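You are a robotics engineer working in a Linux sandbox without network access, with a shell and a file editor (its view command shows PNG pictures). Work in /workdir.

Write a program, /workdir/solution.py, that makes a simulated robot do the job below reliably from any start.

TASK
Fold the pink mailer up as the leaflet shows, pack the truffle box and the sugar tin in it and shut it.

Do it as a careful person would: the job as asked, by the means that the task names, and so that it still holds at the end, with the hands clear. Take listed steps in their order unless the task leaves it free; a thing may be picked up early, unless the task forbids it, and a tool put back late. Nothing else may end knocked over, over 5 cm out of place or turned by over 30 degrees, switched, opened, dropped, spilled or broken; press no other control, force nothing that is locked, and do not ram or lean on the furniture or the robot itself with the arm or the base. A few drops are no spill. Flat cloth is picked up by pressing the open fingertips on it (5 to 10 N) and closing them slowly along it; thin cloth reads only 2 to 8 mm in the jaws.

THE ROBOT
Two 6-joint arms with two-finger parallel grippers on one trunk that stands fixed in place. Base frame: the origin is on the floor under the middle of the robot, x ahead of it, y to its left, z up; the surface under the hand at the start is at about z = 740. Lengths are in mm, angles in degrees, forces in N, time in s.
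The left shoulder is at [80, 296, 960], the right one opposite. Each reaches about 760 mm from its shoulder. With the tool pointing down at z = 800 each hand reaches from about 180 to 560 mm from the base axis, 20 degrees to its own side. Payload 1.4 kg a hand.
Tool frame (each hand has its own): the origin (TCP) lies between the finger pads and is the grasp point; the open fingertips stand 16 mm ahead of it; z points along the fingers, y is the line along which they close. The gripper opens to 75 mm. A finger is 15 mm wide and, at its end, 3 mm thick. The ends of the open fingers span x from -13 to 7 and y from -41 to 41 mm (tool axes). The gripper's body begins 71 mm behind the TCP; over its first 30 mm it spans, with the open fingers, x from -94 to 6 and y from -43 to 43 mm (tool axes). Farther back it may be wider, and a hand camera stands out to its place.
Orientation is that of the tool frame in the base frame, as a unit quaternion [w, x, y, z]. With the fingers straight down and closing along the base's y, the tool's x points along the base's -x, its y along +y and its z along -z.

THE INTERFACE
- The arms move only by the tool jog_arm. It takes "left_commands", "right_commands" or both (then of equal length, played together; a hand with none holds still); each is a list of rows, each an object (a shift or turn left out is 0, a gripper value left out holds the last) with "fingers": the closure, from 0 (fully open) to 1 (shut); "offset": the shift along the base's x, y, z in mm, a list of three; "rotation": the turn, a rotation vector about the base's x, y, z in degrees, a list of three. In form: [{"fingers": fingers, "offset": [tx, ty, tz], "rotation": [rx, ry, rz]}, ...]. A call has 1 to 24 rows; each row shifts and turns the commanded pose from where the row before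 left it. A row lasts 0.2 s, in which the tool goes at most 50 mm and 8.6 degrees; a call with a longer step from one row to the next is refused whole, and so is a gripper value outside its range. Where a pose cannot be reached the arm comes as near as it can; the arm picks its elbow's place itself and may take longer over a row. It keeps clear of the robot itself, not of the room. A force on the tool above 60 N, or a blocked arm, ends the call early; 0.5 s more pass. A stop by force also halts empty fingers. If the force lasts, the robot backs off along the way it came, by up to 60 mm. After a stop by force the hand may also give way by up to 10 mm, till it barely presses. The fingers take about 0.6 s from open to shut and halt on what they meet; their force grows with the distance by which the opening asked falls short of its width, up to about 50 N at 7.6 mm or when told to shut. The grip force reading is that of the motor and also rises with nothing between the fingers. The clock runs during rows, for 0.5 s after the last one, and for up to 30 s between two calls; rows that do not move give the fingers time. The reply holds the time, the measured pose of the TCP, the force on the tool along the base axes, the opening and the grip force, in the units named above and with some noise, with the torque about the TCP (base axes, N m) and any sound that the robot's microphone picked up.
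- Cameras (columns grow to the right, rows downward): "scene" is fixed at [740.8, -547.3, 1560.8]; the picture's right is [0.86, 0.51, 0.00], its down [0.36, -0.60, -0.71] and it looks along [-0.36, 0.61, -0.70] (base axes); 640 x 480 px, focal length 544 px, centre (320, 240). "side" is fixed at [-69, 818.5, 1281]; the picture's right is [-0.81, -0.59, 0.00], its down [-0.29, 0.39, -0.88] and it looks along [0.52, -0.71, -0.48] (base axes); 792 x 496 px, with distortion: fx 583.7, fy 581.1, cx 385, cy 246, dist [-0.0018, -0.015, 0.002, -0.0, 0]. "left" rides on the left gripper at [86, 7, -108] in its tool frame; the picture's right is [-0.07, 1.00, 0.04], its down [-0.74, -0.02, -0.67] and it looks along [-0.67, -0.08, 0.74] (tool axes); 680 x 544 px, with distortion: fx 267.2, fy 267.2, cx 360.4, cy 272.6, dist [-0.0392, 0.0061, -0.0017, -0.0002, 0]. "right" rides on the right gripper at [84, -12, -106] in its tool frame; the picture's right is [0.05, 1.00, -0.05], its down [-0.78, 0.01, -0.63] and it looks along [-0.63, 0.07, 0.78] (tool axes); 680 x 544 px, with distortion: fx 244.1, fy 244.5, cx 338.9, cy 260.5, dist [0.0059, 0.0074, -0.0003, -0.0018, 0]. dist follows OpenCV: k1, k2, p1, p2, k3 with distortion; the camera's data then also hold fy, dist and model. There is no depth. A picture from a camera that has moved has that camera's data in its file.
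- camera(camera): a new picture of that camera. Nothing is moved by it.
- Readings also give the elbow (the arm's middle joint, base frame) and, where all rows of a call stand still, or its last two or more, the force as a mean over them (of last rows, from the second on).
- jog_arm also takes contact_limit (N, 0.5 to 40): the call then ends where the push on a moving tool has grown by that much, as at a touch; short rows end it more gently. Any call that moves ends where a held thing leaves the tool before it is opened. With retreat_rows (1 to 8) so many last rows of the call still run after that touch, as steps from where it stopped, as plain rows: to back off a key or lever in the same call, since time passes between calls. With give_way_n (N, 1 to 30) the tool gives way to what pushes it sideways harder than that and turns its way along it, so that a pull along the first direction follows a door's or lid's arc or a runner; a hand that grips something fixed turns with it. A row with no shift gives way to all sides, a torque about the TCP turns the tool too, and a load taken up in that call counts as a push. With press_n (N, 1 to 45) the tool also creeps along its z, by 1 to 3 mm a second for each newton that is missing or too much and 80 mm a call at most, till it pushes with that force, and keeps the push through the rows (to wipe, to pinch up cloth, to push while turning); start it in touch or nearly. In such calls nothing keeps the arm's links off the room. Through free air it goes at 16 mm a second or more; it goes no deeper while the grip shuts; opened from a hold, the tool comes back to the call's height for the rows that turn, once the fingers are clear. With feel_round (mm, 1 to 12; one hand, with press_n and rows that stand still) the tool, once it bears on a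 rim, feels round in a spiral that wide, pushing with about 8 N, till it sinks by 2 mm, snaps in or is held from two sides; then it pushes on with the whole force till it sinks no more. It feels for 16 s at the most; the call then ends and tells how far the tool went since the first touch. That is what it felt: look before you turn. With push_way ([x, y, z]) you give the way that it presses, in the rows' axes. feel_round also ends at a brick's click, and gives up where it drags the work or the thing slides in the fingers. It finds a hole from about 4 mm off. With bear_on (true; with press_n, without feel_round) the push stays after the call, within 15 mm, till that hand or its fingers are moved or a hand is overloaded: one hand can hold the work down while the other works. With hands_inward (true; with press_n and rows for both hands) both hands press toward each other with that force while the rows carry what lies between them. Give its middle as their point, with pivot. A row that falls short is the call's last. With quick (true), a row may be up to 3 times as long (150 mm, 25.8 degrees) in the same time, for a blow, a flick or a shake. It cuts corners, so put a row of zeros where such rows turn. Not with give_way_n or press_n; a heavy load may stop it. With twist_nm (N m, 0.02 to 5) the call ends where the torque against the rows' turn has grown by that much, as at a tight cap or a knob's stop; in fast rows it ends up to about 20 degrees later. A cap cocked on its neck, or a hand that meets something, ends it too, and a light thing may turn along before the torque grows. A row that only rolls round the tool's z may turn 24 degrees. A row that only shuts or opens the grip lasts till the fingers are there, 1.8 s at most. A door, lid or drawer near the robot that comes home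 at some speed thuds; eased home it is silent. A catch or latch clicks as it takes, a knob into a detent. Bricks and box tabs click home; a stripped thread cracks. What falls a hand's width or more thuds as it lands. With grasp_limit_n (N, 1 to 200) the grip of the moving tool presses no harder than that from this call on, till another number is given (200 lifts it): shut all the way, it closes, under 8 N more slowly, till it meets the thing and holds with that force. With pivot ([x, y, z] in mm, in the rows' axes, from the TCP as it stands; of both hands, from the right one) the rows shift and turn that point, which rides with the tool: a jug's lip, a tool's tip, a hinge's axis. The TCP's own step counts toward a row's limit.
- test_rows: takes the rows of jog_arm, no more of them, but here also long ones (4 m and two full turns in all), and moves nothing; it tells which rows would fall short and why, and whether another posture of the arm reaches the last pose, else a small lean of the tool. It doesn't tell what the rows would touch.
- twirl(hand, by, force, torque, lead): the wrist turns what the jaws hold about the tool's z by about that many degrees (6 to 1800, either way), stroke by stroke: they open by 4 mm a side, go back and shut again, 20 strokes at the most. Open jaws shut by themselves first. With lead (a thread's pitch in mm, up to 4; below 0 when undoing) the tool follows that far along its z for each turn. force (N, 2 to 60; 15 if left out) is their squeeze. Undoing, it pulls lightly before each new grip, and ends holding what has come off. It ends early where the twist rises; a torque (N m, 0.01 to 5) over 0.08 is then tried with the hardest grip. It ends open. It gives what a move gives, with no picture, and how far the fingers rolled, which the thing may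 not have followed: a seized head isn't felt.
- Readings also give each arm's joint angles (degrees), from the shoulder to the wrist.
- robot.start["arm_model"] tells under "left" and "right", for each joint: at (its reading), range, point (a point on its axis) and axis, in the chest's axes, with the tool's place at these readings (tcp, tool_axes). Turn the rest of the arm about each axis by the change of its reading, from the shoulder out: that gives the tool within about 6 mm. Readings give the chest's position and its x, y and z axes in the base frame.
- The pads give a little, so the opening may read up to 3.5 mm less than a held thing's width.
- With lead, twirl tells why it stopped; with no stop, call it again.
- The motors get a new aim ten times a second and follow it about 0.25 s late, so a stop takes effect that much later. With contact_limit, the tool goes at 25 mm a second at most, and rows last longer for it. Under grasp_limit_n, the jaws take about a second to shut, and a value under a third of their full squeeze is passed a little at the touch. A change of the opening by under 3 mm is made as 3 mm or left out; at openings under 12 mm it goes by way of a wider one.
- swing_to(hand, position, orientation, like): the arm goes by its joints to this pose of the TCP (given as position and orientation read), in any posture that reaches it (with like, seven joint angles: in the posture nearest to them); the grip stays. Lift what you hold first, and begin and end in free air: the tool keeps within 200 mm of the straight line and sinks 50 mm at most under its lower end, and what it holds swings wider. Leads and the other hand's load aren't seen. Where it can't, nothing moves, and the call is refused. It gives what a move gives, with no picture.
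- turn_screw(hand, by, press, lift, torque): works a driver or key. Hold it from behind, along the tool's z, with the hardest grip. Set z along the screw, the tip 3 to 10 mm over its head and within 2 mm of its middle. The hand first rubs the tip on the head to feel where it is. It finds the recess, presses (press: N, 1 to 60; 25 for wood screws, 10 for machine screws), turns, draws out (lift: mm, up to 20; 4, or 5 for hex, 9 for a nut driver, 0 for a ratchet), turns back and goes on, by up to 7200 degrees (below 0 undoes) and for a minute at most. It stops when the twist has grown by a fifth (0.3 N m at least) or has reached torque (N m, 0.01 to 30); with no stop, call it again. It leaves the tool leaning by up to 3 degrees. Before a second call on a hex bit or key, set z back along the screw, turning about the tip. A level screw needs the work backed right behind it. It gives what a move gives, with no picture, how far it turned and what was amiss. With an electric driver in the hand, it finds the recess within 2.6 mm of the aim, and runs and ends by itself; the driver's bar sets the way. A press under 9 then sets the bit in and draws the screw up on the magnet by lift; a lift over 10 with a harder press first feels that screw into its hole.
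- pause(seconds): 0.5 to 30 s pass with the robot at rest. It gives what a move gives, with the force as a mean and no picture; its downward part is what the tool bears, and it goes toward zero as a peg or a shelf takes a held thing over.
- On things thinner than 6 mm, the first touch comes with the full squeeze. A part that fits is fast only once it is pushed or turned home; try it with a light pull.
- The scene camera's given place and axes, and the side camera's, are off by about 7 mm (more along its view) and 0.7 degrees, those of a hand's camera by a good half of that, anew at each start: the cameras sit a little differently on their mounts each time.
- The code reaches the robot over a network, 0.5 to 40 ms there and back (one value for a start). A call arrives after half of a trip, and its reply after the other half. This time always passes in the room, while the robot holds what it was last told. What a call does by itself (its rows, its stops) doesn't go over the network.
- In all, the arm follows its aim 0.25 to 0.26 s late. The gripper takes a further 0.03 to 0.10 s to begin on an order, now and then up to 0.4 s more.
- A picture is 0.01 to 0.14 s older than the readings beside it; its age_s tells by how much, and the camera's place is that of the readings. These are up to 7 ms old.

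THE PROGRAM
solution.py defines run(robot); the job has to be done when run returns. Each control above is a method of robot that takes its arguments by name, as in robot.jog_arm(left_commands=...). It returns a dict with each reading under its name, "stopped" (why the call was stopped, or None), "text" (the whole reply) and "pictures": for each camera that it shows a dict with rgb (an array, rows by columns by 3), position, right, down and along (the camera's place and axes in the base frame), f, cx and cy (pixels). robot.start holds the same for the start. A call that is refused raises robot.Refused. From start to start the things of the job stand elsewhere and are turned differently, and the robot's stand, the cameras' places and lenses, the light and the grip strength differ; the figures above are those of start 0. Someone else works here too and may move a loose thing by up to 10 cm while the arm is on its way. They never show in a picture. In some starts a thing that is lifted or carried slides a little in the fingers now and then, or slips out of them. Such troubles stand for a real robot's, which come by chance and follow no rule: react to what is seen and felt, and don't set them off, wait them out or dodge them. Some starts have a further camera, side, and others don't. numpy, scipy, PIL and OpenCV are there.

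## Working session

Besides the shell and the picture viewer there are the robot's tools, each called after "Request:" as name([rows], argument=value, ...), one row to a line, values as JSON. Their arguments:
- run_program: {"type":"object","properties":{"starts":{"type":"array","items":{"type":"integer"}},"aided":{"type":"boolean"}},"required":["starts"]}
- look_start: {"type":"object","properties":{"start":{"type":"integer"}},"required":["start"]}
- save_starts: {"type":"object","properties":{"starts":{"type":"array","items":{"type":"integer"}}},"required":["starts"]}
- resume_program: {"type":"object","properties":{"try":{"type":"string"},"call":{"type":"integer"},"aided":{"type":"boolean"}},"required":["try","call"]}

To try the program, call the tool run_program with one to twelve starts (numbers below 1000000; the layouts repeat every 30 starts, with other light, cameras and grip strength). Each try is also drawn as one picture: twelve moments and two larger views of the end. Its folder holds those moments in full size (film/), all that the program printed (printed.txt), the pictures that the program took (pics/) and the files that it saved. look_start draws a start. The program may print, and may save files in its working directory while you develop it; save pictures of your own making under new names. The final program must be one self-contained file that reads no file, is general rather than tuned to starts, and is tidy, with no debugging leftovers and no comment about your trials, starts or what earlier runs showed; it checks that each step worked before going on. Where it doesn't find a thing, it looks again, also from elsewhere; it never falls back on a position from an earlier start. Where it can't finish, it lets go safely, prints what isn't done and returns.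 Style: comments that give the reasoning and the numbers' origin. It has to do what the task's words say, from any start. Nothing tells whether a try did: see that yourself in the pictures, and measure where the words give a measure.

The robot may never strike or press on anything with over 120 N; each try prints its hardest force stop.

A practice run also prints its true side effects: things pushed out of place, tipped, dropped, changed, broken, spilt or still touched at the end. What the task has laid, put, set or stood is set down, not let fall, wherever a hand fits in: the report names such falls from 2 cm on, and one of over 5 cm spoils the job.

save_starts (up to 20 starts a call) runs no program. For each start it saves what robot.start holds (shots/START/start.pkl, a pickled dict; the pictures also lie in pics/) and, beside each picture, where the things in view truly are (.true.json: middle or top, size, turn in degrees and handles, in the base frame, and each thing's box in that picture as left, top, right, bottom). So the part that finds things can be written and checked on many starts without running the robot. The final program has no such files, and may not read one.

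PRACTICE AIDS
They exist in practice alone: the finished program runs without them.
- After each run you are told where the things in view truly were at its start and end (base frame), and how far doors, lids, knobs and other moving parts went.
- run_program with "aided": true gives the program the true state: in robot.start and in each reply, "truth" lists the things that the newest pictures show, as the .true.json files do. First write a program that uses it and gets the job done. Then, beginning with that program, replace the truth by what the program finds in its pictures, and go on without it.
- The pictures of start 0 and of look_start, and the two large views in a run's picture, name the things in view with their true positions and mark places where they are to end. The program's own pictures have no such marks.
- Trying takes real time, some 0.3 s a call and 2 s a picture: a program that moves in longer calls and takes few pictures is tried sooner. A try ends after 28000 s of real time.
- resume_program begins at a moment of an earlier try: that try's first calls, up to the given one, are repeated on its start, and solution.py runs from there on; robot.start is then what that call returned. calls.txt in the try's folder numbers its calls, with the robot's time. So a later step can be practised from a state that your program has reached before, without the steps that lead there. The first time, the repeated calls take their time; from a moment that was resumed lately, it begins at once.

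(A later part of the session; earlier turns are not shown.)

```bash
cd /workdir; cat src/g_survey.py src/h_strokes.py; dev/lg.sh 124_start42 "close the right" | head -120
```

```text
# ------------------------------------------------------------------------------------------------
# Looking round.
# ------------------------------------------------------------------------------------------------

CAMERA_PLACE = vec(86, 0, -108)
CLEAR_SIGHT = unit((-0.45, 0, 0.89))  # the middle of what the hand does not hide from its camera


def sighting(target, axes, distance, gap=OPEN):
    """The aim from which the hand's camera sees a point from this far."""
    return Aim(target - distance * axes @ CLEAR_SIGHT + axes @ (TIP - CAMERA_PLACE), axes, gap)


def calibration_aims(rig, arm, count=9):
    """Postures that show the blank and differ as much as they can, in a short round."""
    target = rig.mailer.point(0, 50, 0)
    homeward = heading(arm_root(arm.side) - target)
    choices = [sighting(target, tool_axes(homeward + turn, lean), distance) for turn in range(-100, 101, 25)
               for lean in itertools.product((-35, -15, 5, 25), (-35, -12, 12, 35)) for distance in (290, 370)]
    choices = [aim for aim in choices if aim.point[2] > rig.table + 120 and 260 < aim.point[0] < 540
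               and rig.room(arm, aim, rig.other(arm).aim) > 20]
    joints = vec(arm.joints, *(arm.joints_for(aim)[0] for aim in choices))
    apart, picked = cdist(*[joints * vec(3, 2, 1.5, 1, 1.2, 0.6)] * 2), [0]
    for _ in range(min(count, len(choices))):
        picked.append(int(apart[picked].min(0).argmax()))
    tour = [picked.pop(0)]
    while picked:
        tour.append(picked.pop(int(np.abs(joints[picked] - joints[tour[-1]]).max(1).argmin())))
    return [choices[i - 1] for i in tour[1:]]


def adopt_calibration(rig, views, touches=()):
    calibrations, blank, miss = calibrate(views, touches, rig.mailer.pose)
    debug("calibrated", len(views), miss)
    if miss > 2.8:  # twice what the joints' play explains
        raise Trouble("the pictures of the blank do not agree")
    for view in (*views, *touches):
        view.pose = blank @ inverse(rig.mailer.pose) @ view.pose
    rig.mailer = Mailer(blank)
    for arm in rig.arms:
        arm.calibration = calibrations[arm.side]
        arm.aim_here()


def fitted(view, blank):
    """Fits a view's pose to the blank.  Gives the view in a list, which is empty if it does not fit."""
    fit_mailer([view], blank, 0.01)
    return [view] if fit_mailer([view], blank, 0.01)[1] > 0.65 else []


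def touch_blank(rig, arm):
    """A view with the fingertips resting on the blank, which tells how far they are from the camera."""
    points = sorted((rig.mailer.point(x, y, HALF_CARD) for x in (-50, 0, 50) for y in (-30, 30)),
                    key=lambda point: norm(point - arm_root(arm.side)))
    hold = choose((aim for point in points for aim in presses(rig, arm, point, 3, 0)), lambda aim: [rig.room(arm, aim)])
    rig.travel(arm, hold.slack(40 * EZ))
    rig.move(arm, hold.slack(), hold.but(force=-3 * EZ), speed=10)
    view = rig.view(arm)
    view.doubt, expected = view.doubt * 2, view.eye
    rig.move(arm, hold.slack(), hold.slack(60 * EZ))
    rig.park(arm)
    if not fitted(view, rig.mailer) or norm(view.eye - expected) > 10:
        raise Trouble("the blank is not where it was")
    return view


def survey(rig):
    """Finds the blank, calibrates arms and cameras on it, and maps the table."""
    pose, score = search_blank(rig.all_views(), 741.5)
    if score < 0.4:
        raise Trouble("the flat blank is not to be seen")
    rig.mailer, views = Mailer(pose), []
    rig.park(*rig.arms)
    for arm in rig.arms:
        for aim in calibration_aims(rig, arm):
            rig.travel(arm, aim)
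            view = rig.view(arm)
            yaw = round(heading(rig.mailer.axes[:, 0]))
            seen = search_blank([view], rig.mailer.middle[2], range(yaw - 9, yaw + 10, 3))[0]
            view.pose, view.doubt = rig.mailer.pose @ inverse(seen) @ view.pose, vec(8, 8, 8, 2, 2, 2)
            views += fitted(view, rig.mailer)
        rig.park(arm)
    if min(sum(view.side == side for view in views) for side in SIDES) < 5:
        raise Trouble("too few pictures show the blank clearly")
    adopt_calibration(rig, views)
    adopt_calibration(rig, views, [touch_blank(rig, arm) for arm in rig.arms])
    map_table(rig, views)


def map_table(rig, views):
    """Finds the goods and whatever else is on the table."""
    now = [*map(rig.view, rig.arms)]
    for name in rig.fixed_cameras:
        view = rig.fixed_view(name)
        view.doubt = view.doubt * 2
        if fitted(view, rig.mailer):
            rig.fixed_poses[name] = view.pose
            now.append(view)
    for name in (BOX, TIN):
        if good := find_good(views + now, name, rig.table):
            rig.goods[name] = good
        else:
            seek(rig, name, rig.mailer.middle)
    earlier = list(rig.goods.values())
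    follow_goods(rig, now)
    rig.surroundings = Surroundings(views + now, rig.mailer, [*earlier, *rig.goods.values()])


def follow_goods(rig, views):
    """Notes where a good has gone if someone has moved it."""
    for name, good in rig.goods.items():
        seen = find_good(views, name, rig.table)
        if seen and 20 < norm(seen.middle - good.middle) < 130:
            debug("moved", name, good.middle, seen.middle)
            rig.goods[name] = seen


def look(rig, *arms, shift=4, creases=()):
    """Measures the mailer anew from where these hands are, and corrects their own places by the same fit.
    Gives their views."""
    views = [*map(rig.view, arms), *map(rig.fixed_view, ["scene"] if creases else [])]
    given = [view.pose for view in views]
    for leeway in (1, 2.5):
        for view, pose in zip(views, given):
            view.pose, view.doubt = pose, view.doubt * leeway
        mailer, share = (measure if creases else fit_mailer)(views, rig.mailer, shift * leeway, creases)
        if share > 0.62:
            break
    if share < 0.45:
        raise Trouble("the mailer is not as it was expected")
    rig.mailer = mailer
    for arm, view, pose in zip(arms, views, given):
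        arm.correction = view.pose @ inverse(pose)
    follow_goods(rig, views[len(arms):])
    debug("share %.2f" % share) if share < 0.62 else 0
    return views[:len(arms)]


def inspect(rig, creases):
    """Looks at the whole mailer with both hands' cameras."""
    for arm in rig.arms[::-1]:
        aims = (sighting(rig.mailer.point(0, 20, 60), tool_axes(180 + turn * arm.sign, (-lean, -lean * arm.sign)), distance)
                for distance in (340, 380, 300) for lean in (10, 20, 0) for turn in (45, 20, 70))
        rig.travel(arm, choose(aims, lambda aim: [rig.room(arm, aim, rig.other(arm).aim)], enough=25))
    views = look(rig, *rig.arms, shift=8, creases=creases)
    if "lid" in creases:
        likeness, angle = lid_by_print(views, rig.mailer)
        debug("felt", "%.2f" % likeness, angle)
        if likeness > 0.6:
            rig.mailer = rig.mailer.folded({"lid": angle, "tuck flap": 180 - angle})


def relocate(rig, creases):
    """Finds the mailer anew, first from afar."""
    rig.park(*rig.arms)
    views = rig.all_views()
    rig.mailer = measure(views, search_mailer(views, rig.mailer), 8, creases)[0]
    follow_goods(rig, views)
    inspect(rig, creases)


# ------------------------------------------------------------------------------------------------
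# Working with one hand while the other holds.  A stroke is a list of stages: an aim for the working
# hand, and the mailer as it is then.  A plan makes a stroke for a mailer.
# ------------------------------------------------------------------------------------------------


def choose(options, room_of, enough=6):
    """The first of the options that leaves enough room, or else the one that leaves most."""
    best = (-np.inf, None)
    for option in options:
        least = np.inf
        for room in room_of(option):
            least = min(least, room)
            if least <= best[0]:
                break
        best = max(best, (least, option), key=lambda entry: entry[0])
        if best[0] >= enough:
            break
    explain(*best) if best[0] < enough else 0
    if best[0] < -4:
        raise Trouble("the hands find no room")
    return best[1]


def presses(rig, arm, point, force, gap):
    """Ways for a hand to press the card down with both fingertips at a point."""
    for lean, turn in itertools.product((15, 28, 40), (0, 25, -25, 45, -45, 75, -75)):
        toward = heading(arm_root(arm.side) - point) + turn
        press = Aim(point, tool_axes(toward, lean * vec(cos(toward), sin(toward))), gap, (6.5, 0, 16), -force * EZ)
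        if rig.room(arm, press) > 0:
            yield press


def floor_holds(rig, arm, stages, rows=(0, 12, 24, -20, 33), columns=(0, 20, -20, 45, -45, 70, -70), gaps=(40, 70)):
    """Holds on the flat card, each after the aim that leads to it.  Those near the line of the stroke's push
    come first; with open jaws and 30 N a hold stands about 1 N m of twist."""
    points = [rig.mailer.point(x * arm.sign, y, HALF_CARD) for y in rows for x in columns]
    twists = [max(abs(np.cross(aim.point - point, aim.force)[2]) for aim, _ in stages) for point in points]
    force = 12 + 1.4 * max(norm(aim.force) for aim, _ in stages)
    for twist, point in sorted(zip(twists, points), key=lambda entry: entry[0]):
        for press in presses(rig, arm, point, force, gaps[-1] if twist > 500 else gaps[0]) if twist < 1100 else ():
            yield press.slack(30 * EZ), press


def side_panels(side):
    return [f"{side} {part}" for part in ("outer wall", "wall top", "inner wall", "front ear", "back ear")]


def wall_grip(mailer, side, gap, lift=0, lean=0):
    """Jaws astride a side wall, the outer finger along its outside, the palm just on its top."""
    sign = SIDES[side]
    return Aim(mailer.point(sign * (OUTER_X + HALF_CARD), -34, 72 + lift),
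               mailer.axes @ rot_y(sign * lean) @ tool_axes(-90, (0, -40)), gap, PALM - sign * max(gap, ROLLED_WALL) / 2 * EY)


def wall_holds(rig, arm, stages):
    """The hold on a finished side wall."""
    hold = wall_grip(rig.mailer, arm.side, ROLLED_WALL - 2.5).but(force=-12 * EZ)
    yield hold.slack(70 * EZ - 30 * hold.axes[:, 2]).but(gap=44), hold


def front_holds(rig, arm, stages):
    """Jaws on the front wall, with the hand leaning out of the lid's way, just clear of the side wall."""
    for lean in (45, 38, 52):
        axes = rig.mailer.axes @ tool_axes(90 - 90 * arm.sign, (lean * arm.sign, 0))
        hold = Aim(rig.mailer.point((76 - 28 * sin(lean) / cos(lean)) * arm.sign, -WALL_Y, 48), axes, 0, force=-15 * EZ)
        yield hold.slack(20 * EZ - 25 * axes[:, 2]).but(gap=30), hold


def rim_holds(rig, arm, stages, rows=(-22, -30), gap=44):
    """Both fingertips on a side wall's top.  Too far in they still rest on it, but too far out they slip off."""
    for lean, row in itertools.product((55, 49, 60), rows):
        axes = rig.mailer.axes @ tool_axes(90 - 90 * arm.sign, (lean * arm.sign, 0))
        hold = Aim(rig.mailer.point(88 * arm.sign, row, WALL_HEIGHT + 1.5), axes, gap, (7, 0, 16), -18 * EZ)
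        yield hold.slack(24 * EZ), hold


def coarse_first(stroke):
    """The stages in the order in which room is checked: the ends, then ever more between."""
    return [stroke[0], stroke[-1], *(stroke[k] for k in sorted(range(1, len(stroke) - 1), key=lambda k: -(k & -k)))]


def take_hold(rig, holder, above, hold):
    """The hand stops just short of its hold, so that what it is off to the side can be made up for.
    It lands lightly, and only presses if it is borne."""
    near = above.toward(hold.slack().but(gap=above.gap), 0.7)
    rig.move(holder, above, near, speed=12)
    show(rig, holder, "near")
    hold = hold.but(np.clip(near.point - holder.point, -5, 5) * (1, 1, 0))
    holder.way_out = [hold.slack(), hold.slack().but(gap=above.gap), above]
    landing = hold.but(force=-3 * EZ)
    for aims in ([*holder.way_out[1::-1], landing, landing], [hold]):
        rig.move(holder, *aims, speed=15)
        show(rig, holder, "hold")
        if holder.point[2] < hold.point[2] - 9:
            raise Trouble(f"the {holder.side} hand has slipped off")


def set_up(rig, arm, plans, touching, holds=floor_holds, creases=()):
    """Picks a plan and brings the hand to its start.  The other hand takes hold of the mailer, unless it
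    already holds it.  Gives the stroke's aims, for the mailer as it is seen from there."""
    holder, before = rig.other(arm), rig.mailer
    holding = holder.aim.force.any()

    def options():
        for plan in plans:
            stages = coarse_first(plan(before))
            if all(rig.room(arm, aim, None, state, touching) > -4 for aim, state in stages):
                for above, hold in [(holder.aim, holder.aim)] if holding else holds(rig, holder, stages):
                    yield plan, stages, above, hold

    def room_of(option):
        _, stages, above, hold = option
        yield from (rig.room(arm, aim, braced(hold, aim), state, touching) for aim, state in stages)
        if not holding:
            yield from (rig.room(holder, above, aim, state) for aim, state in stages[:2])
            astride = hold.but(gap=above.gap)
            lift = 8 * EZ * (hold.point[2] > rig.table + 20)
            yield from (rig.room(holder, braced(astride, aim).but(lift), None, state) for aim, state in stages)

    plan, stages, above, hold = choose(options(), room_of)
    note(getattr(plan, "keywords", ""), place(inverse(before.pose), hold.point)[:2], before.axes.T @ hold.axes[:, 2] * 10)
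    if holding:
        rig.travel(arm, stages[0][0])
        look(rig, arm, creases=creases)
    else:
        rig.bring({holder: above, arm: stages[0][0]})
        look(rig, arm, holder, creases=creases)
        if not is_at(rig, before.pose, 2.5):
            raise Trouble("the mailer has moved")
        above, hold = (aim.carried(rig.mailer.pose @ inverse(before.pose)) for aim in (above, hold))
        take_hold(rig, holder, above, hold)
    return [aim for aim, _ in plan(rig.mailer)]


def braced(hold, aim):
    """The hold, pushing against the working hand: the card slides easily on the table."""
    return hold.but(force=vec(*-0.7 * aim.force[:2], hold.force[2])) if hold.force[2] and (aim.force.any() or hold.force[:2].any()) else hold


def work(rig, arm, *aims, **options):
    holder = rig.other(arm)
    rig.follow({arm: aims, holder: [braced(holder.aim, aim) for aim in aims]}, **options)


def drive(rig, arm, aims, parts, most, repeats=1, **options):
    """Works through the aims in some parts.  Creases differ, so the push that was missing at the end of one
    part, up to `most`, is added in the next.  The last aim is repeated while the hand stays short of it."""
    ways, extra = [unit(way + 1e-9) for way in np.gradient([aim.point for aim in aims], axis=0)], 0
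    for part in [*np.array_split(range(len(aims)), parts), *[[-1]] * repeats]:
        work(rig, arm, *(aims[k].but(force=aims[k].force + extra * ways[k]) for k in part), **options)
        extra = np.clip(extra + arm.lack @ ways[part[-1]], 0, most)
        if CHUNK or repeats > 1: show(rig, arm)
        if part[-1] == -1 and (aims[-1].point - arm.point) @ ways[-1] < 3:
            break


def track(rig, arm, aims, extra):
    """Keeps the hand on its path: at every second aim the push that is added to the planned one is corrected,
    up to 4 N.  Gives its last value."""
    for k in range(0, len(aims), 2):
        work(rig, arm, *(aim.but(force=aim.force + extra) for aim in aims[k:k + 2]), speed=10)
        show(rig, arm); truth(rig, arm.side)
        if norm(arm.aim.point - arm.point) > 30:
            raise Trouble(f"the {arm.side} hand has left its path")
        extra = extra + 0.8 * arm.lack
        extra = extra / max(1, norm(extra) / 4)
    return extra


def let_go(rig, holder):
    way_out, holder.way_out = holder.way_out, []
    rig.move(holder, *way_out, speed=20)


def finish_stroke(rig, arm, expected):
    """Lets go, and measures the creases that are expected to have come to rest at new angles."""
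    let_go(rig, rig.other(arm))
    for name, angle in expected.items():
        rig.mailer = rig.mailer.bent(name, angle)
    look(rig, arm, rig.other(arm), creases=list(expected))


== close the right side 0
#397 look rl [413. 1.2] -86.9
 #398 near l [-41.6 12.7 11.2] err [3.4 0.7 0.7] push [-2.3 -0.9 3.4] w 70.0
 #399 hold l [-40.9 17.7 4.9] err [7.4 6.4 3.4] push [-2.6 -1.5 0.1] w 70.0
 #400 hold l [-39.1 19.4 7.7] err [9.3 8.2 6.2] push [-1.7 -1.5 -16.9] w 69.6
 #403 r [101.2 29.5 40.9] err [11.2 -17.4 -5.6] push [0.9 -3.7 -2.7] w 2.0
 #404 TRUE [404, -5, 738] -93 1
 #405 r [101.3 -10.2 38.3] err [11.3 -17.2 -6.7] push [1.8 -2.2 -3.9] w 2.0
 #406 TRUE [404, -5, 737] -93 1
share 0.61
#410 look l [399.8 -2.6] -90.4(-0)
 #413 l [-83.9 4.5 46.7] err [6.1 -2.5 1.7] push [-0.8 0. -8.3] w 2.0
 #414 TRUE [395, -8, 736] -90 llw=1
 #417 l [-85.3 18.3 46.4] err [4.7 -2.7 1.4] push [-1.8 -0.2 -5.1] w 2.0
 #418 TRUE [396, -7, 740] -90 3 llw=1
TROUBLE the mailer is not as it was expected act close_side plumb_walls set_up look look
#421 look r [399.8 -2.6] -90.4
 #422 TRUE [396, -7, 740] -90 3 llw=1
TROUBLE the mailer is not as it was expected persist recover relocate inspect look look
#435 look lr [422.5 0.3] -83.6(+15)(+53)(+5)(+68)
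TROUBLE the mailer is not as it was expected persist recover relocate inspect look look
#448 look lr [436.1 -12.2] -72.7(+13)(+59)(+3)(+80)
TROUBLE the mailer is not as it was expected persist recover relocate inspect look look
#461 look lr [430.7 -11. ] -77.9(+13)(+56)(+17)(+65)
```

Request:
resume_program(try="124_start81", call=488, aided=true)

```text
start 81: the program ran to its end; ended at 1049 s after 112 calls; force stops 0; side effects: none; picture: runs/127_start81/film.png
truly, at the start (base frame, mm): pink mailer middle [381.0, 38.0, 746.0], turned -86.0 degrees; truffle box middle [544.0, 301.0, 755.0], turned 23.0 degrees; pink mailer inside top [385.0, 38.0, 748.0], turned -86.0 degrees; sugar tin middle [346.0, -356.0, 754.0], turned 160.0 degrees; pink mailer left front ear middle [281.0, 147.0, 747.0], turned to 0.0 degrees (shut 90.0, open 0.0); pink mailer left outer wall middle [371.0, 164.0, 747.0], turned to 0.1 degrees (shut 90.0, open 0.0); pink mailer left wall top middle [369.0, 201.0, 747.0], turned to -0.0 degrees (shut 90.0, open 0.0); pink mailer front wall middle [289.0, 31.0, 747.0], turned to 0.0 degrees (shut 90.0, open 0.0); pink mailer left inner wall middle [366.0, 237.0, 747.0], turned to -0.0 degrees (shut 90.0, open 0.0); pink mailer left back ear middle [463.0, 161.0, 747.0], turned to -0.0 degrees (shut 90.0, open 0.0); pink mailer right front ear middle [299.0, -85.0, 747.0], turned to -0.0 degrees (shut 90.0, open 0.0); pink mailer back wall middle [474.0, 45.0, 747.0], turned to 0.0 degrees (shut 90.0, open 0.0); pink mailer right inner wall middle [396.0, -162.0, 746.0], turned to 0.0 degrees (shut 90.0, open 0.0); pink mailer right wall top middle [394.0, -126.0, 746.0], turned to 0.0 degrees (shut 90.0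, open 0.0); pink mailer right outer wall middle [391.0, -89.0, 746.0], turned to -0.0 degrees (shut 90.0, open 0.0); copper post middle [292.0, 380.0, 776.0], turned -50.0 degrees
truly, at the end (base frame, mm): pink mailer middle [417.0, 8.0, 746.0], turned -91.0 degrees; truffle box middle [450.0, 14.0, 758.0], turned -91.0 degrees; pink mailer inside top [421.0, 8.0, 748.0], turned -91.0 degrees; sugar tin middle [395.0, -6.0, 757.0], turned 169.0 degrees; pink mailer tuck flap middle [352.0, 9.0, 867.0], turned to 54.8 degrees (shut 90.0, open 0.0); pink mailer left lid wing middle [414.0, 86.0, 826.0], turned to 99.2 degrees (shut 90.0, open 0.0); pink mailer right lid wing middle [412.0, -69.0, 826.0], turned to 100.5 degrees (shut 90.0, open 0.0); pink mailer left wall top middle [418.0, 98.0, 813.0], turned to 93.9 degrees (shut 90.0, open 0.0); pink mailer right wall top middle [416.0, -82.0, 813.0], turned to 93.3 degrees (shut 90.0, open 0.0); pink mailer lid middle [427.0, 8.0, 846.0], turned to 54.8 degrees (shut 90.0, open 0.0); pink mailer left front ear middle [386.0, 99.0, 778.0], turned to 89.5 degrees (shut 90.0, open 0.0); pink mailer left outer wall middle [418.0, 102.0, 780.0], turned to 89.6 degrees (shut 90.0, open 0.0); pink mailer left inner wall middle [418.0, 94.0, 780.0], turned to 85.5 degrees (shut 90.0, open 0.0); pink mailer front wall middle [359.0, 9.0, 780.0], turned to 90.7 degrees (shut 90.0, open 0.0); pink mailer right front ear middle [384.0, -82.0, 778.0], turned to 89.5 degrees (shut 90.0, open 0.0); pink mailer right outer wall middle [416.0, -85.0, 780.0], turned to 89.6 degrees (shut 90.0, open 0.0)
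truly, parts that move: pink mailer left front ear turns from 90 (shut) to 0 (open) degrees: 0 at the start, -72.4 to 149.9 on the way, 89.5 at the end; pink mailer left outer wall turns from 90 (shut) to 0 (open) degrees: 0.1 at the start, -2.1 to 90.4 on the way, 89.6 at the end; pink mailer left wall top turns from 90 (shut) to 0 (open) degrees: -0 at the start, -0 to 94.9 on the way, 93.9 at the end; pink mailer front wall turns from 90 (shut) to 0 (open) degrees: 0 at the start, 0 to 159.4 on the way, 90.7 at the end; pink mailer left inner wall turns from 90 (shut) to 0 (open) degrees: -0 at the start, -0 to 121.1 on the way, 85.5 at the end; pink mailer left back ear turns from 90 (shut) to 0 (open) degrees: -0 at the start, -0 to 149.7 on the way, 89.5 at the end; pink mailer right front ear turns from 90 (shut) to 0 (open) degrees: -0 at the start, -72.4 to 150.2 on the way, 89.5 at the end; pink mailer back wall turns from 90 (shut) to 0 (open) degrees: 0 at the start, -1.2 to 91.2 on the way, 91 at the end
not done: tuck in the lid l=57 tf=52
```

```bash
cd /workdir; cat dev/tk.sh; cat runs/127_start81/log.txt | cut -c1-200
```

```text
#!/bin/bash
for d in /workdir/runs/$1*; do f=$d/log.txt; [ -f $f ] && { echo -n "-- ${d##*/} "; sed -n '/== tuck in/,$p' $f | grep -E "TRUE|felt|==|TROUBLE" | sed -E 's/== (tuck in|press home) the lid/\n  \1/; s/.*TRUE \[([0-9]+), (-?[0-9]+).*\] -?[0-9]+ /\1:/; s/ (fw|bw|lfe|lbe|low|lwt|liw|rfe|rbe|row|rwt|riw)=[-0-9]+//g; s/(fw|bw)=[-0-9]+ ?//; s/ [lr]lw=9[0-9]//g; s/l=//; s/ tf=/\//' | tr '\n' ' ' | cut -c1-1200; echo; }; done
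== fold the right lid wing 0
#493 look rl [411.8 1.8] -90.3
 #494 near l [-53.3 -58.8 59.3] err [-0. 0.2 -0.1] push [-0.5 -0.4 0.3] w 30.4
 #495 hold l [-49.1 -59.3 47.6] err [-1.1 -0.1 -0.4] push [0.8 0.2 -3.9] w 2.5
 #496 hold l [-47. -58.1 48.9] err [0.9 1.1 0.9] push [0.8 0.2 -15.9] w 2.5
 #501 r [34.7 55.9 132.5] err [-2.5 6.2 6.3] push [0.2 0.2 0.8] w 24.2
 #502 r [34.7 55.9 132.8] err [-2.5 6.2 6.6] push [0.1 0.4 0.7] w 24.2
 #503 r [34.7 55.9 132.8] err [-2.5 6.2 6.6] push [0.1 0.4 0.7] w 24.2
 #504 TRUE [412, 1, 746] -89 fw=90 bw=88 l=-5 lfe=90 lbe=90 low=90 lwt=94 liw=86 rbe=90 rwt=93 rlw=170
#509 look rl [411.8 -0.2] -89.3 l=-2(-1) rlw=102(+1)
 #510 TRUE [411, 0, 746] -90 fw=90 l=-1 lfe=90 lbe=90 low=90 lwt=94 liw=86 rfe=90 rwt=93 rlw=101
== fold the left lid wing 0
#515 look lr [411. 1.5] -89.5
 #516 near r [53. -58.1 58.2] err [-0.3 0.9 -1.1] push [0. 0. -0.1] w 29.9
 #517 hold r [48.5 -59.3 47.8] err [0.2 0.6 -0.2] push [-0.6 0.1 -3.8] w 2.5
 #518 hold r [47.6 -58.7 49.2] err [-0.7 1.2 1.2] push [-0.2 -0.7 -15.5] w 2.5
 #523 l [-37.2 54.7 130.9] err [-0.1 3.6 4.5] push [0.9 2.2 -0.9] w 24.2
 #524 l [-37.1 54.7 131. ] err [0. 3.6 4.6] push [0.9 2.4 -0.8] w 24.2
 #525 l [-37.1 54.7 131. ] err [0. 3.6 4.6] push [0.9 2.4 -0.8] w 24.2
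 #526 TRUE [411, -1, 746] -90 fw=90 bw=88 l=-6 lwt=94 llw=168 rfe=90 rbe=90 row=90 rwt=93 riw=86 rlw=101
#531 look lr [411.5 -2.2] -90.5 l=-2(-1) llw=100(+0)
 #532 TRUE [411, -1, 746] -90 fw=90 l=-1 lfe=90 lwt=94 llw=99 rfe=90 rbe=90 row=90 rwt=93 riw=86 rlw=101
== fold the tuck flap 0
 room 5 set_up
 ('0', '-5 l fw f(-10,3)') [-54.1 -59. ] [6.2 0. -7.9]
#537 look rl [411.7 -0.7] -90.6
 #538 near l [-59. -58.2 59.9] err [-0.3 0.8 -0. ] push [0.1 -0.1 -0.3] w 30.1
 #539 hold l [-53.5 -59.1 47.7] err [0.3 0.7 -0.3] push [-0. -0. -3.1] w 2.5
 #540 hold l [-51.2 -59.1 48.7] err [2.7 0.7 0.7] push [-0.1 0.1 -14.3] w 2.5
 #543 r [12.8 79.6 172.4] err [2.8 1.2 0.7] push [-1.1 3.5 -1.7] w 2.1
 #544 r [12.7 80.6 172.1] err [2.7 2.3 0.4] push [-0.3 3.4 -2. ] w 2.1
 #545 r [12.7 80.6 172.1] err [2.7 2.3 0.4] push [-0.3 3.4 -2. ] w 2.1
 #546 TRUE [411, 0, 746] -90 fw=90 bw=85 l=-26 tf=112 lfe=90 lbe=90 low=90 lwt=94 liw=86 llw=99 rwt=93 rlw=101
#551 look rl [411.5 -1.1] -90.0 l=-7(+2) tf=65(-0)
 #552 TRUE [411, 0, 746] -90 fw=90 bw=91 l=-9 tf=65 lfe=90 lbe=90 low=90 lwt=94 liw=86 llw=99 rwt=93 rlw=101
== tuck in the lid 0
#557 look rl [411.3 -0.8] -90.0
 #558 near l [-88.7 -38.5 77. ] err [-0.7 -0.5 -0.2] push [0.6 0.3 -0.5] w 21.4
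 #559 hold l [-87.3 -37. 69.2] err [0.1 0.5 -0.8] push [-0.3 -0.3 -2.7] w 21.4
 #560 hold l [-87.3 -38. 68.9] err [0. -0.5 -1.1] push [-0.2 -0.1 -17.4] w 21.4
 #561 r [25.2 38.9 206.4] err [0.2 2.5 0.4] push [-1. 0.4 -1.2] w 52.9
 #562 TRUE [410, 4, 747] -91 fw=90 bw=91 l=-9 tf=66 lfe=90 lbe=90 low=90 lwt=95 liw=86 llw=99 rwt=93 rlw=101
 #563 r [25.4 29. 187.3] err [0.4 -0.2 -0.3] push [-0.6 -0.2 -2.2] w 55.9
 #564 TRUE [410, 4, 746] -91 fw=90 bw=91 l=-8 tf=91 lfe=90 lbe=90 low=90 lwt=95 liw=86 llw=99 rwt=93 rlw=101
 #565 r [25.3 31.5 169.5] err [0.3 0.9 1.6] push [-0.5 0.7 -3.6] w 53.1
 #566 TRUE [410, 4, 746] -91 fw=90 bw=90 l=-8 tf=115 lfe=90 lbe=90 low=90 lwt=95 liw=86 llw=99 rwt=93 rlw=101
 #567 r [24.9 31.1 169.7] err [-0.1 0.5 1.8] push [-0.5 0.6 -3.7] w 53.1
 #568 TRUE [410, 4, 746] -91 fw=90 bw=90 l=-8 tf=115 lfe=90 lbe=90 low=90 lwt=95 liw=86 llw=99 rwt=93 rlw=101
 #569 r [24.1 11.9 162.9] err [-0.9 -2.2 1.2] push [-0.3 0.3 -3.8] w 48.3
 #570 TRUE [410, 4, 746] -91 fw=90 bw=90 l=3 tf=115 lfe=90 lbe=90 low=90 lwt=95 liw=86 llw=99 rwt=93 rlw=101
 #571 r [24.7 -12.1 148.9] err [-0.3 -11. -3.9] push [0.5 -0.3 -2.5] w 47.8
 #572 TRUE [411, 4, 746] -91 fw=90 l=14 tf=114 lfe=90 lbe=90 low=90 lwt=95 liw=86 llw=99 rwt=93 riw=86 rlw=101
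 #573 r [25.9 -15.1 144.7] err [0.9 -0.6 3.1] push [-0.6 0.6 -5.2] w 48.1
 #574 TRUE [411, 4, 746] -91 fw=90 l=17 tf=115 lfe=90 lbe=90 low=90 lwt=95 liw=86 llw=99 rwt=93 riw=86 rlw=101
 #575 r [25.2 -25.5 133.5] err [0.2 0.5 5.3] push [-0.9 1. -5.9] w 39.3
 #576 TRUE [414, 5, 746] -89 fw=90 l=30 tf=113 lfe=90 lbe=90 low=90 lwt=95 liw=86 llw=99 rwt=93 riw=86 rlw=101
 #577 r [25.1 -32. 118.4] err [0.1 -1.2 -2.5] push [-0.2 1. -4.6] w 47.8
 #578 TRUE [417, 8, 746] -87 fw=90 l=41 tf=110 lfe=90 lbe=90 low=90 lwt=95 liw=86 llw=99 rwt=93 riw=86 rlw=101
 #581 r [27.1 -31.9 101.1] err [2.1 6.1 -5.3] push [0.4 -0.2 -1.6] w 47.8
 #582 TRUE [427, 4, 746] -87 fw=90 bw=91 l=52 tf=108 lwt=94 llw=99 rfe=90 rbe=90 row=90 rwt=93 riw=86 rlw=100
 #583 r [27.2 -39.7 92. ] err [2.2 3.2 0.9] push [-0.3 0.3 -2.1] w 47.8
 #584 TRUE [425, 4, 746] -88 fw=90 bw=91 l=56 tf=104 lwt=94 llw=99 rfe=90 rbe=90 row=90 rwt=93 riw=86 rlw=100
 #585 r [22.1 -38. 83.2] err [-2.9 7.4 8.2] push [-0.7 0.7 -3.7] w 47.8
 #586 TRUE [429, 9, 746] -88 fw=90 bw=91 l=58 tf=104 lwt=94 llw=99 rfe=90 rbe=90 row=90 rwt=93 riw=86 rlw=100
 #587 r [20. -35.8 81. ] err [-5. 9.9 14.1] push [-2.1 2.4 -7.3] w 48.1
 #588 TRUE [430, 11, 746] -88 fw=90 bw=91 l=58 tf=106 lwt=94 llw=99 rfe=90 rbe=90 row=90 rwt=93 riw=86 rlw=100
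 #589 r [23. -15.2 72.1] err [-2. 0.9 4.7] push [-0.5 0.5 -5.8] w 70.2
 #590 TRUE [425, 9, 746] -88 fw=91 bw=91 l=86 tf=56 lfe=90 llw=99 rfe=90 rbe=90 row=90 rwt=93 riw=86 rlw=100
 #592 r [23. -13.5 72.7] err [-2. 2.5 5.3] push [-0.7 -0.3 -15.8] w 70.4
 #593 TRUE [425, 9, 746] -88 fw=91 bw=91 l=87 tf=41 lfe=90 llw=99 rfe=90 rbe=90 row=90 rwt=93 riw=86 rlw=100
#599 look lr [417.3 6.9] -90.9 l=57(+2) tf=52(-2)
felt 0.03 78.0
 #600 TRUE [417, 8, 746] -91 fw=91 l=55 tf=55 lfe=90 low=90 lwt=94 liw=86 llw=99 rfe=90 row=90 rwt=93 rlw=100
```

```bash
cd /workdir; cat dev/harness.py dev/seq.py; cat src/b_mailer.py
```

```text
# ---- development harness (not part of the final program) ----
import pickle, os, time, traceback
np.set_printoptions(precision=1,suppress=True,linewidth=200)
SHORT={p.name:''.join(w[0] for w in p.name.split()) for p in PANELS}
class Wrap:
    def __init__(s,robot,n=0): s.r=robot; s.start=robot.start; s.Refused=robot.Refused; s.n=n; s.truth={}; s.pics=[]; s.t=0
    def __getattr__(s,k):
        def f(**kw):
            s.n+=1; r=getattr(s.r,k)(**kw); s.t=r.get('t',s.t)
            if k=='camera': s.truth.update({t['name']:t for t in r.get('truth') or []}); s.pic=r['pictures'][kw['camera']]
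            for l in r['text'].split('\n'):
                if not l.startswith(('left_','right_','chest','t:')): open('texts.txt','a').write('%d %s\n'%(s.n,l[:300]))
                if re.search('sound|short|click|heard|thud|microph',l): debug('  #%d'%s.n,l[:200])
            return r
        return f
QUIET=()
FMT='%s=%.0f'
def angs(d): return ' '.join(FMT%(SHORT[k],v) for k,v in d.items() if abs(v)>.7 and SHORT[k] not in QUIET)
def truth(rig,*cams,tag='',use=False,keep=False):
    R=rig.robot
    if R.start.get('truth') is None: return {}
    if cams and not keep: R.truth={}
    for c in cams: R.camera(camera=c); cv2.imwrite('p%03d_%s.jpg'%(R.n,c),np.asarray(R.pic['rgb'],np.uint8)[...,::-1])
    m=R.truth.get('pink mailer'); A={p.name:R.truth['pink mailer '+p.name]['now'] for p in PANELS[1:] if 'pink mailer '+p.name in R.truth}
    if m: debug('  #%d TRUE'%R.n,tag,[int(v) for v in m['centre']],int(m['yaw']),m['tilt'] or '',angs(A))
    if use: rig.mailer=rig.mailer.folded(A)
    return A
def show(rig,arm,tag=''):
    M=rig.mailer; debug('  #%d'%rig.robot.n,tag,arm.side[0],place(inverse(M.pose),arm.point),'err',M.axes.T@(arm.point-arm.aim.point),'push',M.axes.T@arm.push,'w',arm.gap)
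_look=look
def tangles(R): return {p.name:R.truth['pink mailer '+p.name]['now'] for p in PANELS[1:] if 'pink mailer '+p.name in R.truth}
def look(rig,*arms,**kw):
    R=rig.robot; R.truth={}; guess=rig.mailer; got=[]
    def spy(f):
        def g(a):
            v=f(a); got.append(({**R.pic,'rgb':cv2.imencode('.png',np.asarray(R.pic['rgb'],np.uint8),[cv2.IMWRITE_PNG_COMPRESSION,1])[1]},getattr(a,'side',None),v.pose,v.anchor,np.packbits(v.hidden))); return v
        return g
    rig.view,rig.fixed_view=spy(rig.view),spy(rig.fixed_view); r=0
    try: r=_look(rig,*arms,**kw)
    finally:
        del rig.view,rig.fixed_view
        pickle.dump(dict(views=got,pose=guess.pose,angles=guess.angles,kw=kw,truth=R.truth,out=(rig.mailer.pose,rig.mailer.angles)),open('look%03d.pkl'%R.n,'wb'))
        M=rig.mailer; T=M.folded(tangles(R))
        debug('#%d look'%R.n,''.join(a.side[0] for a in arms),M.middle[:2],'%.1f'%heading(M.axes[:,0]),*['%s=%.0f'%(SHORT[k],M.bend(k))+('(%+.0f)'%(M.bend(k)-T.bend(k)) if R.truth else '') for k in kw.get('creases') or {}])
    return r
def pack_state(o):
    if isinstance(o,(list,tuple)): return type(o)(pack_state(x) for x in o)
    if isinstance(o,dict): return {k:pack_state(v) for k,v in o.items()}
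    if type(o).__name__ in globals() and hasattr(o,'__dict__'): return {'__cls':type(o).__name__,**{k:pack_state(v) for k,v in o.__dict__.items() if k not in('robot','arms','shapes')}}
    return o
def unpack_state(o):
    if isinstance(o,(list,tuple)): return type(o)(unpack_state(x) for x in o)
    if isinstance(o,dict):
        d={k:unpack_state(v) for k,v in o.items() if k!='__cls'}
        if '__cls' not in o: return d
        x=object.__new__(globals()[o['__cls']]); x.__dict__.update(d)
        if o['__cls']=='Aim': x.shapes={}
        if o['__cls']=='Mailer': x.__init__(x.pose,x.angles)
        return x
    return o
def save(rig,name):
    pickle.dump((rig.robot.n,pack_state(rig)),open('ck_%s.pkl'%name,'wb')); open('cks.txt','a').write('%s %d %.0f\n'%(name,rig.robot.n,rig.robot.t))
def restore(robot,run,name):
    import glob
    n,st=pickle.load(open(glob.glob('/workdir/runs/%s/ck_%s.pkl'%(run+'*'*(run[-1]!='/'),name))[0],'rb')); rig=unpack_state(st); rig.arms=[rig.left,rig.right]
    for a in rig.arms: a.__dict__.setdefault('load',None)
    for k,v in dict(surroundings=None,goods={},packed={},dropped={},latched=[],attempt=0,felt_lid=0,fixed_poses={}).items(): rig.__dict__.setdefault(k,v)
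    if rig.surroundings: rig.surroundings.__dict__.setdefault('clear_of_slim',rig.surroundings.clear+200)
    if robot: rig.robot=Wrap(robot,n)
    return rig
VERBOSE=False
def debug(*a):
    t=re.sub(' +',' ',' '.join(str({k:v for k,v in x.items() if isinstance(v,(int,float,str))} if isinstance(x,dict) else x) for x in a)).replace('[ ','[')
    open('log.txt','a').write(t+'\n')
    if VERBOSE: print(t)
def note(*a): open('notes.txt','a').write(' '.join(str({k:v for k,v in x.items() if isinstance(v,(int,float,str))} if isinstance(x,dict) else x) for x in a)+'\n')
_Step=Step.__init__
def _si(s,text,action,is_done,creases=()):
    def act():
        rig=action.args[0]; name=''.join(w[0] for w in text.split() if w!='the'); debug('==',text,rig.attempt)
        try: action()
        finally:
            if rig.robot.start.get('truth') is not None: truth(rig,'scene',keep=True)
        save(rig,name+(str(rig.attempt) if rig.attempt else ''))
        if not is_done(): print('not done:',text,angs({k:rig.mailer.angles[k] for k in creases}))
        if name==UNTIL: raise SystemExit(0)
    _Step(s,text,act,is_done,creases)
Step.__init__=_si; UNTIL=None
_survey=survey
def survey(rig):
    if rig.surroundings is None: _survey(rig); save(rig,'cal')
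def go(rig):
    for a in rig.arms: a.read(rig.robot.start)
    global Rig; R0=Rig; Rig=lambda robot:rig
    try: _run(rig.robot)
    finally: Rig=R0
_Tr=Trouble.__init__
def _ti(s,t): _Tr(s,t); debug('TROUBLE',t,*[f.name for f in traceback.extract_stack()[-7:-1]])
Trouble.__init__=_ti
def bname(i):
    n=len(FINGER_BALLS)
    if i<FINGERS: return 'f(%d,%d)'%(FINGER_BALLS[i%n,0],FINGER_BALLS[i%n,2])
    if i<GRIPPER: return 'h(%d,%d)'%(HAND_BALLS[i-FINGERS,0],HAND_BALLS[i-FINGERS,2])
    return 'link%d'%(i-len(RADII))
def why(rig,aims,M=None,touching=(),lim=10):
    M=M or rig.mailer; out=[]; sh=[a.shape_at(b) for a,b in aims.items()]
    for (c,told,own),al,(a,aim) in zip(sh,(touching,()),aims.items()):
        s=a.side[0]; w=a.joints_for(aim); out+=[(own,s+' own %s'%np.round(w[0]+w[1]).astype(int))]
        d=(c[:,2]-RADII)[FINGERS:]-rig.table-8; out+=[(d.min(),s+' table '+bname(d.argmin()+FINGERS))]
        for p in PANELS:
            d=M.distance(c,[n for n in PANEL if n!=p.name])-RADII; d[FINGERS:]-=3; d[:FINGERS]*=2
            if p.name in [*M.lying(),*al]: d[:FINGERS]=99
            out+=[(d.min(),s+' %s %s'%(SHORT[p.name],bname(d.argmin())))]
    if len(sh)==2:
        for k in (0,1):
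            d=cdist(sh[0][k],sh[1][k])-RADII-RADII[:,None]-(3,22)[k]
            if k: d[:GRIPPER,:GRIPPER]=99
            i,j=np.unravel_index(d.argmin(),d.shape); out+=[(d.min(),'arms %s %s'%(bname(i),bname(j)))]
    return '; '.join('%.0f %s'%o for o in sorted(out)[:3] if o[0]<lim)
def whys(rig,arm,stroke,touching,hold=None,lim=8):
    last=None
    for i,(aim,st) in enumerate(stroke):
        w=why(rig,{arm:aim,**({rig.other(arm):hold} if hold else {})},st,touching,lim)
        if w and w!=last: print(' ',i,w)
        last=w
def explain(room,option):
    import sys
    f=sys._getframe(2).f_locals; debug('   room %.0f'%room,sys._getframe(2).f_code.co_name)
    if 'holder' not in f: return
    rig,arm=f['rig'],f['arm']
    if option is None: return
    plan,_,above,hold=option; W=[(why(rig,{arm:aim,rig.other(arm):braced(hold,aim)},st,f['touching'],6),i) for i,(aim,st) in enumerate(plan(rig.mailer))]
    W+=[(why(rig,{arm:aim,rig.other(arm):above},st,f['touching'],6),'above') for aim,st in coarse_first(plan(rig.mailer))[:2]]
    W=[(w,str(i)) for w,i in W]
    debug('  ',min(((int(w.split()[0]),i,w) for w,i in W if w),default='')[1:],place(inverse(rig.mailer.pose),hold.point)[:2],rig.mailer.axes.T@hold.axes[:,2]*10)
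def explain_travel(rig,arm,best,a,b):
    if best[1] is None: return debug('   travel: none',a,b)
    o=rig.other(arm); r=[rig.room(arm,x,o.aim) for x in best[1]]; i=int(np.argmin(r))
    debug('   travel %s %.0f ends %.0f %.0f at %d/%d'%(arm.side[0],best[0],a,b,i,len(r)),why(rig,{arm:best[1][i],o:o.aim},None,(),max(r[i]+3,3)))
_run=run
def run(robot):
    try: main(robot)
    except Exception as e: print('FAIL',repr(e),[(f.name,f.lineno) for f in traceback.extract_tb(e.__traceback__)][2:]); raise SystemExit(1)
CHUNK=0
_work=work
def work(rig,arm,*aims,**o):
    if len(aims)<10 or not CHUNK: return _work(rig,arm,*aims,**o)
    for i in range(0,len(aims),CHUNK):
        _work(rig,arm,*aims[i:i+CHUNK],**o); show(rig,arm); truth(rig,arm.side,*CAMS)
CAMS=()
_View=View.__init__
def _vi(s,p): _View(s,p); s.pic=p
View.__init__=_vi
def dump_views(name,views,**extra):
    pickle.dump(dict(views=[({**v.pic,'rgb':cv2.imencode('.png',np.asarray(v.pic['rgb'],np.uint8))[1]},getattr(v,'side',None),v.pose,v.anchor,np.packbits(v.hidden)) for v in views],**extra),open(name,'wb'))
def load_views(f):
    d=pickle.load(open(f,'rb')); V=[]
    for p,side,pose,anchor,hid in d['views']:
        v=View({**p,'rgb':cv2.imdecode(p['rgb'],1)}); v.side,v.pose,v.anchor=side,pose,anchor; v.hidden=np.unpackbits(hid)[:v.hidden.size].reshape(v.hidden.shape)
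        v.doubt=vec(1.5,1.5,1.5,.35,.35,.35) if side else vec(1,1,1,.3,.3,.2)
        V.append(v)
    return V,d
def seen(rig,arm,tag=''):
    "true tool pose relative to the mailer, from the hand's picture"
    v=rig.view(arm); v.doubt=v.doubt*4; M=rig.mailer.folded({p.name:rig.robot.truth['pink mailer '+p.name]['now'] for p in PANELS[1:] if 'pink mailer '+p.name in rig.robot.truth})
    s=[fit_mailer([v],M,.01) for _ in range(2)][-1][1]; T=inverse(M.pose)@v.pose@inverse(arm.calibration.mount(v.mount)); A=inverse(M.pose)@arm.aim.pose
    print('  #%d'%rig.robot.n,tag,'seen',place(T,arm.aim.at),'rot',change_between(A,T)[3:],'%.2f'%s,'est',place(inverse(M.pose),arm.point),'push',M.axes.T@arm.push,angs(M.angles))
def seen(rig,arm,tag='',_s=seen):
    c=arm.correction; _s(rig,arm,tag); arm.correction=c
def auto(robot,*cands):
    "restores the checkpoint whose arms stand as the robot's do now"
    import glob
    best=None
    for c in cands:
        for f in glob.glob('/workdir/runs/%s*/ck_%s.pkl'%tuple(c.split(':'))):
            rig=restore(robot,f.split('/')[-2]+'/../'+f.split('/')[-2],f.split('ck_')[-1][:-4]) if 0 else None
            n,st=pickle.load(open(f,'rb')); d=sum(norm(st[s]['reading'][:3,3]-robot.start[s+'_position']) for s in SIDES)
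            if best is None or d<best[0]: best=(d,f)
    assert best[0]<6,best
    return restore(robot,best[1].split('/')[-2]+'/',best[1].split('ck_')[-1][:-4])

# ------------------------------------------------------------------------------------------------
# The mailer.  Its frame lies in the middle of the base panel, half way through the card: x to the
# right, y toward the lid.  The outline is measured from pictures of the flat blank.
# ------------------------------------------------------------------------------------------------

HALF_CARD = 1.5
WALL_Y, LID_Y, TUCK_Y, TUCK_END = 59.0, 126.2, 240.8, 301.0
EAR_X, EAR_END, WING_X, WING_END = 90.0, 146.0, 82.0, 141.0
WALL_HEIGHT, ROLLED_WALL = 68.5, 9.4
OUTER_X, TOP_X, INNER_X, INNER_END = 93.3, 160.2, 167.1, 233.0


class Panel:
    """A convex piece of the blank, in the flat blank's coordinates.  Its first side is its crease;
    `sides` marks each side as a cut edge (c), a fold (f) or of no use to the cameras (-)."""

    def __init__(self, name, parent, corners, sides, mirror=(1, 1)):
        self.name, self.parent, self.sides = name, parent, sides
        self.corners = np.c_[vec(*corners) * mirror, np.zeros(len(corners))]
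        along = np.roll(self.corners, -1, 0) - self.corners
        outward = np.cross(along, EZ) / norm(along, axis=1)[:, None]
        self.outward = outward * np.sign(outward[0] @ (self.corners[0] - self.corners.mean(0)))
        self.limits = (self.outward * self.corners).sum(1)
        self.axis, self.away = np.cross(EZ, self.outward[0]), -self.outward[0]
        self.length, self.crease_length = np.ptp(self.corners @ self.away), norm(along[0])

    def spot(self, radius, across):
        """The point of the outer face that lies `radius` from the crease, at `across` along it."""
        return self.away * (self.corners[0] @ self.away + radius) + np.abs(self.axis) * across - HALF_CARD * EZ

    def beyond(self, points):
        """How far points of the flat blank lie outside this panel's outline."""
        return (points @ self.outward.T - self.limits).max(-1)


def cut_panels():
    def strip(half_width, near, far):
        return [(-half_width, near), (half_width, near), (half_width, far), (-half_width, far)]

    def side_strip(near, far, near_half, far_half):
        return [(near, -near_half), (near, near_half), (far, far_half), (far, -far_half)]

    ear = [(EAR_X, 124), (EAR_X, 61.5), (143, 61.5), (EAR_END, 66), (EAR_END, 108), (121, 122)]
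    wing = [(WING_X, 234), (WING_X, 127), (100, 133), (115, 144), (130, 160.5), (WING_END, 177.5), (WING_END, 213)]
    tuck = [(-78, TUCK_Y), (78, TUCK_Y), (78, 281), (72, 295), (56, TUCK_END),
            (-56, TUCK_END), (-72, 295), (-78, 281)]
    panels = [Panel("base", None, strip(OUTER_X, -WALL_Y, WALL_Y), "ffff"),
              Panel("front wall", "base", strip(EAR_X, -WALL_Y, -125.5), "ffcf"),
              Panel("back wall", "base", strip(EAR_X, WALL_Y, LID_Y), "ffff"),
              Panel("lid", "back wall", strip(WING_X, LID_Y, TUCK_Y), "ffff"),
              Panel("tuck flap", "lid", tuck, "fc--c--c")]
    for side, sign in SIDES.items():
        panels += [
            Panel(f"{side} front ear", "front wall", ear, "fc-ccc", (sign, -1)),
            Panel(f"{side} back ear", "back wall", ear, "fc-ccc", (sign, 1)),
            Panel(f"{side} outer wall", "base", side_strip(OUTER_X, TOP_X, 60.4, 60.4), "fcfc", (sign, 1)),
            Panel(f"{side} wall top", f"{side} outer wall", side_strip(TOP_X, INNER_X, 58, 56), "f-f-", (sign, 1)),
            Panel(f"{side} inner wall", f"{side} wall top", side_strip(INNER_X, INNER_END, 56, 53), "fccc", (sign, 1)),
            Panel(f"{side} lid wing", "lid", wing, "fcccccc", (sign, 1))]
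    return panels


PANELS = cut_panels()
PANEL = {panel.name: panel for panel in PANELS}
INDEX = {panel.name: i for i, panel in enumerate(PANELS)}
# Each panel's own plane, and those through its sides (repeated up to eight).
PLANES = np.array([[(0, 0, 1, 0), *np.resize(np.c_[panel.outward, -panel.limits], (8, 4))] for panel in PANELS])


def hangs_on(name, crease):
    return name is not None and (name == crease or hangs_on(PANEL[name].parent, crease))


class Mailer:
    """Where the mailer is and how far each crease is folded."""

    def __init__(self, pose, angles=None):
        self.pose = pose
        self.angles = {panel.name: 0.0 for panel in PANELS[1:]} | (angles or {})
        self.frames = [pose]
        for panel in PANELS[1:]:
            fold = motion(np.r_[0, 0, 0, panel.axis * self.angles[panel.name]], panel.corners[0])
            self.frames.append(self.frames[INDEX[panel.parent]] @ fold)
        self.planes = PLANES @ np.linalg.inv(self.frames)
        self.axes, self.middle = pose[:3, :3], pose[:3, 3]

    def folded(self, angles):
        return Mailer(self.pose, self.angles | angles)

    def bend(self, name):
        """A crease's angle.  The two creases of a wall's narrow top count as one."""
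        return self.angles[name] + (self.angles[PANEL[name].parent] if "inner" in name else 0)

    def bent(self, name, angle):
        top = np.interp(angle, (0, 35, 100, 180), (0, 3, 30, 90))
        return self.folded({PANEL[name].parent: top, name: angle - top} if "inner" in name else {name: angle})

    def moved(self, pose):
        return Mailer(pose, self.angles)

    def frame(self, name):
        """Takes a point of the flat blank to where it is now on that panel."""
        return self.frames[INDEX[name]]

    def point(self, x, y, z, on="base"):
        return place(self.frame(on), (x, y, z))

    def way(self, x, y, z, on="base"):
        return self.frame(on)[:3, :3] @ vec(x, y, z)

    def angle_to(self, name, point):
        """The angle at which a flap would reach this point."""
        panel = PANEL[name]
        offset = place(inverse(self.frame(panel.parent)), point) - panel.corners[0]
        return heading((offset @ panel.away, offset[2]))

    def lying(self):
        """The panels that lie flat on the table."""
        return [panel.name for panel, frame in zip(PANELS, self.frames) if frame[2, 2] > cos(3)]

    def first_hit(self, eye, rays):
        """For rays from one point: the panel that each meets first (-1: none) and at what multiple of it."""
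        nearest, which = np.full(len(rays), np.inf), np.full(len(rays), -1)
        for i, (panel, frame) in enumerate(zip(PANELS, self.frames)):
            start, way = (eye - frame[:3, 3]) @ frame[:3, :3], rays @ frame[:3, :3]
            reach = (math.copysign(HALF_CARD, start[2]) - start[2]) / (way[:, 2] + 1e-12)
            hit = (reach > 0) & (reach < nearest) & (panel.beyond(start + way * reach[:, None]) < 0.3)
            nearest[hit], which[hit] = reach[hit], i
        return which, nearest

    def distance(self, points, skip=()):
        """Distance from each point to the card, leaving out the named panels."""
        keep = [i for i, panel in enumerate(PANELS) if panel.name not in skip]
        offsets = self.planes[keep] @ np.c_[points, np.ones(len(points))].T
        return np.hypot(offsets[:, 1:].max(1, initial=0), offsets[:, 0]).min(0, initial=1e4) - HALF_CARD
```

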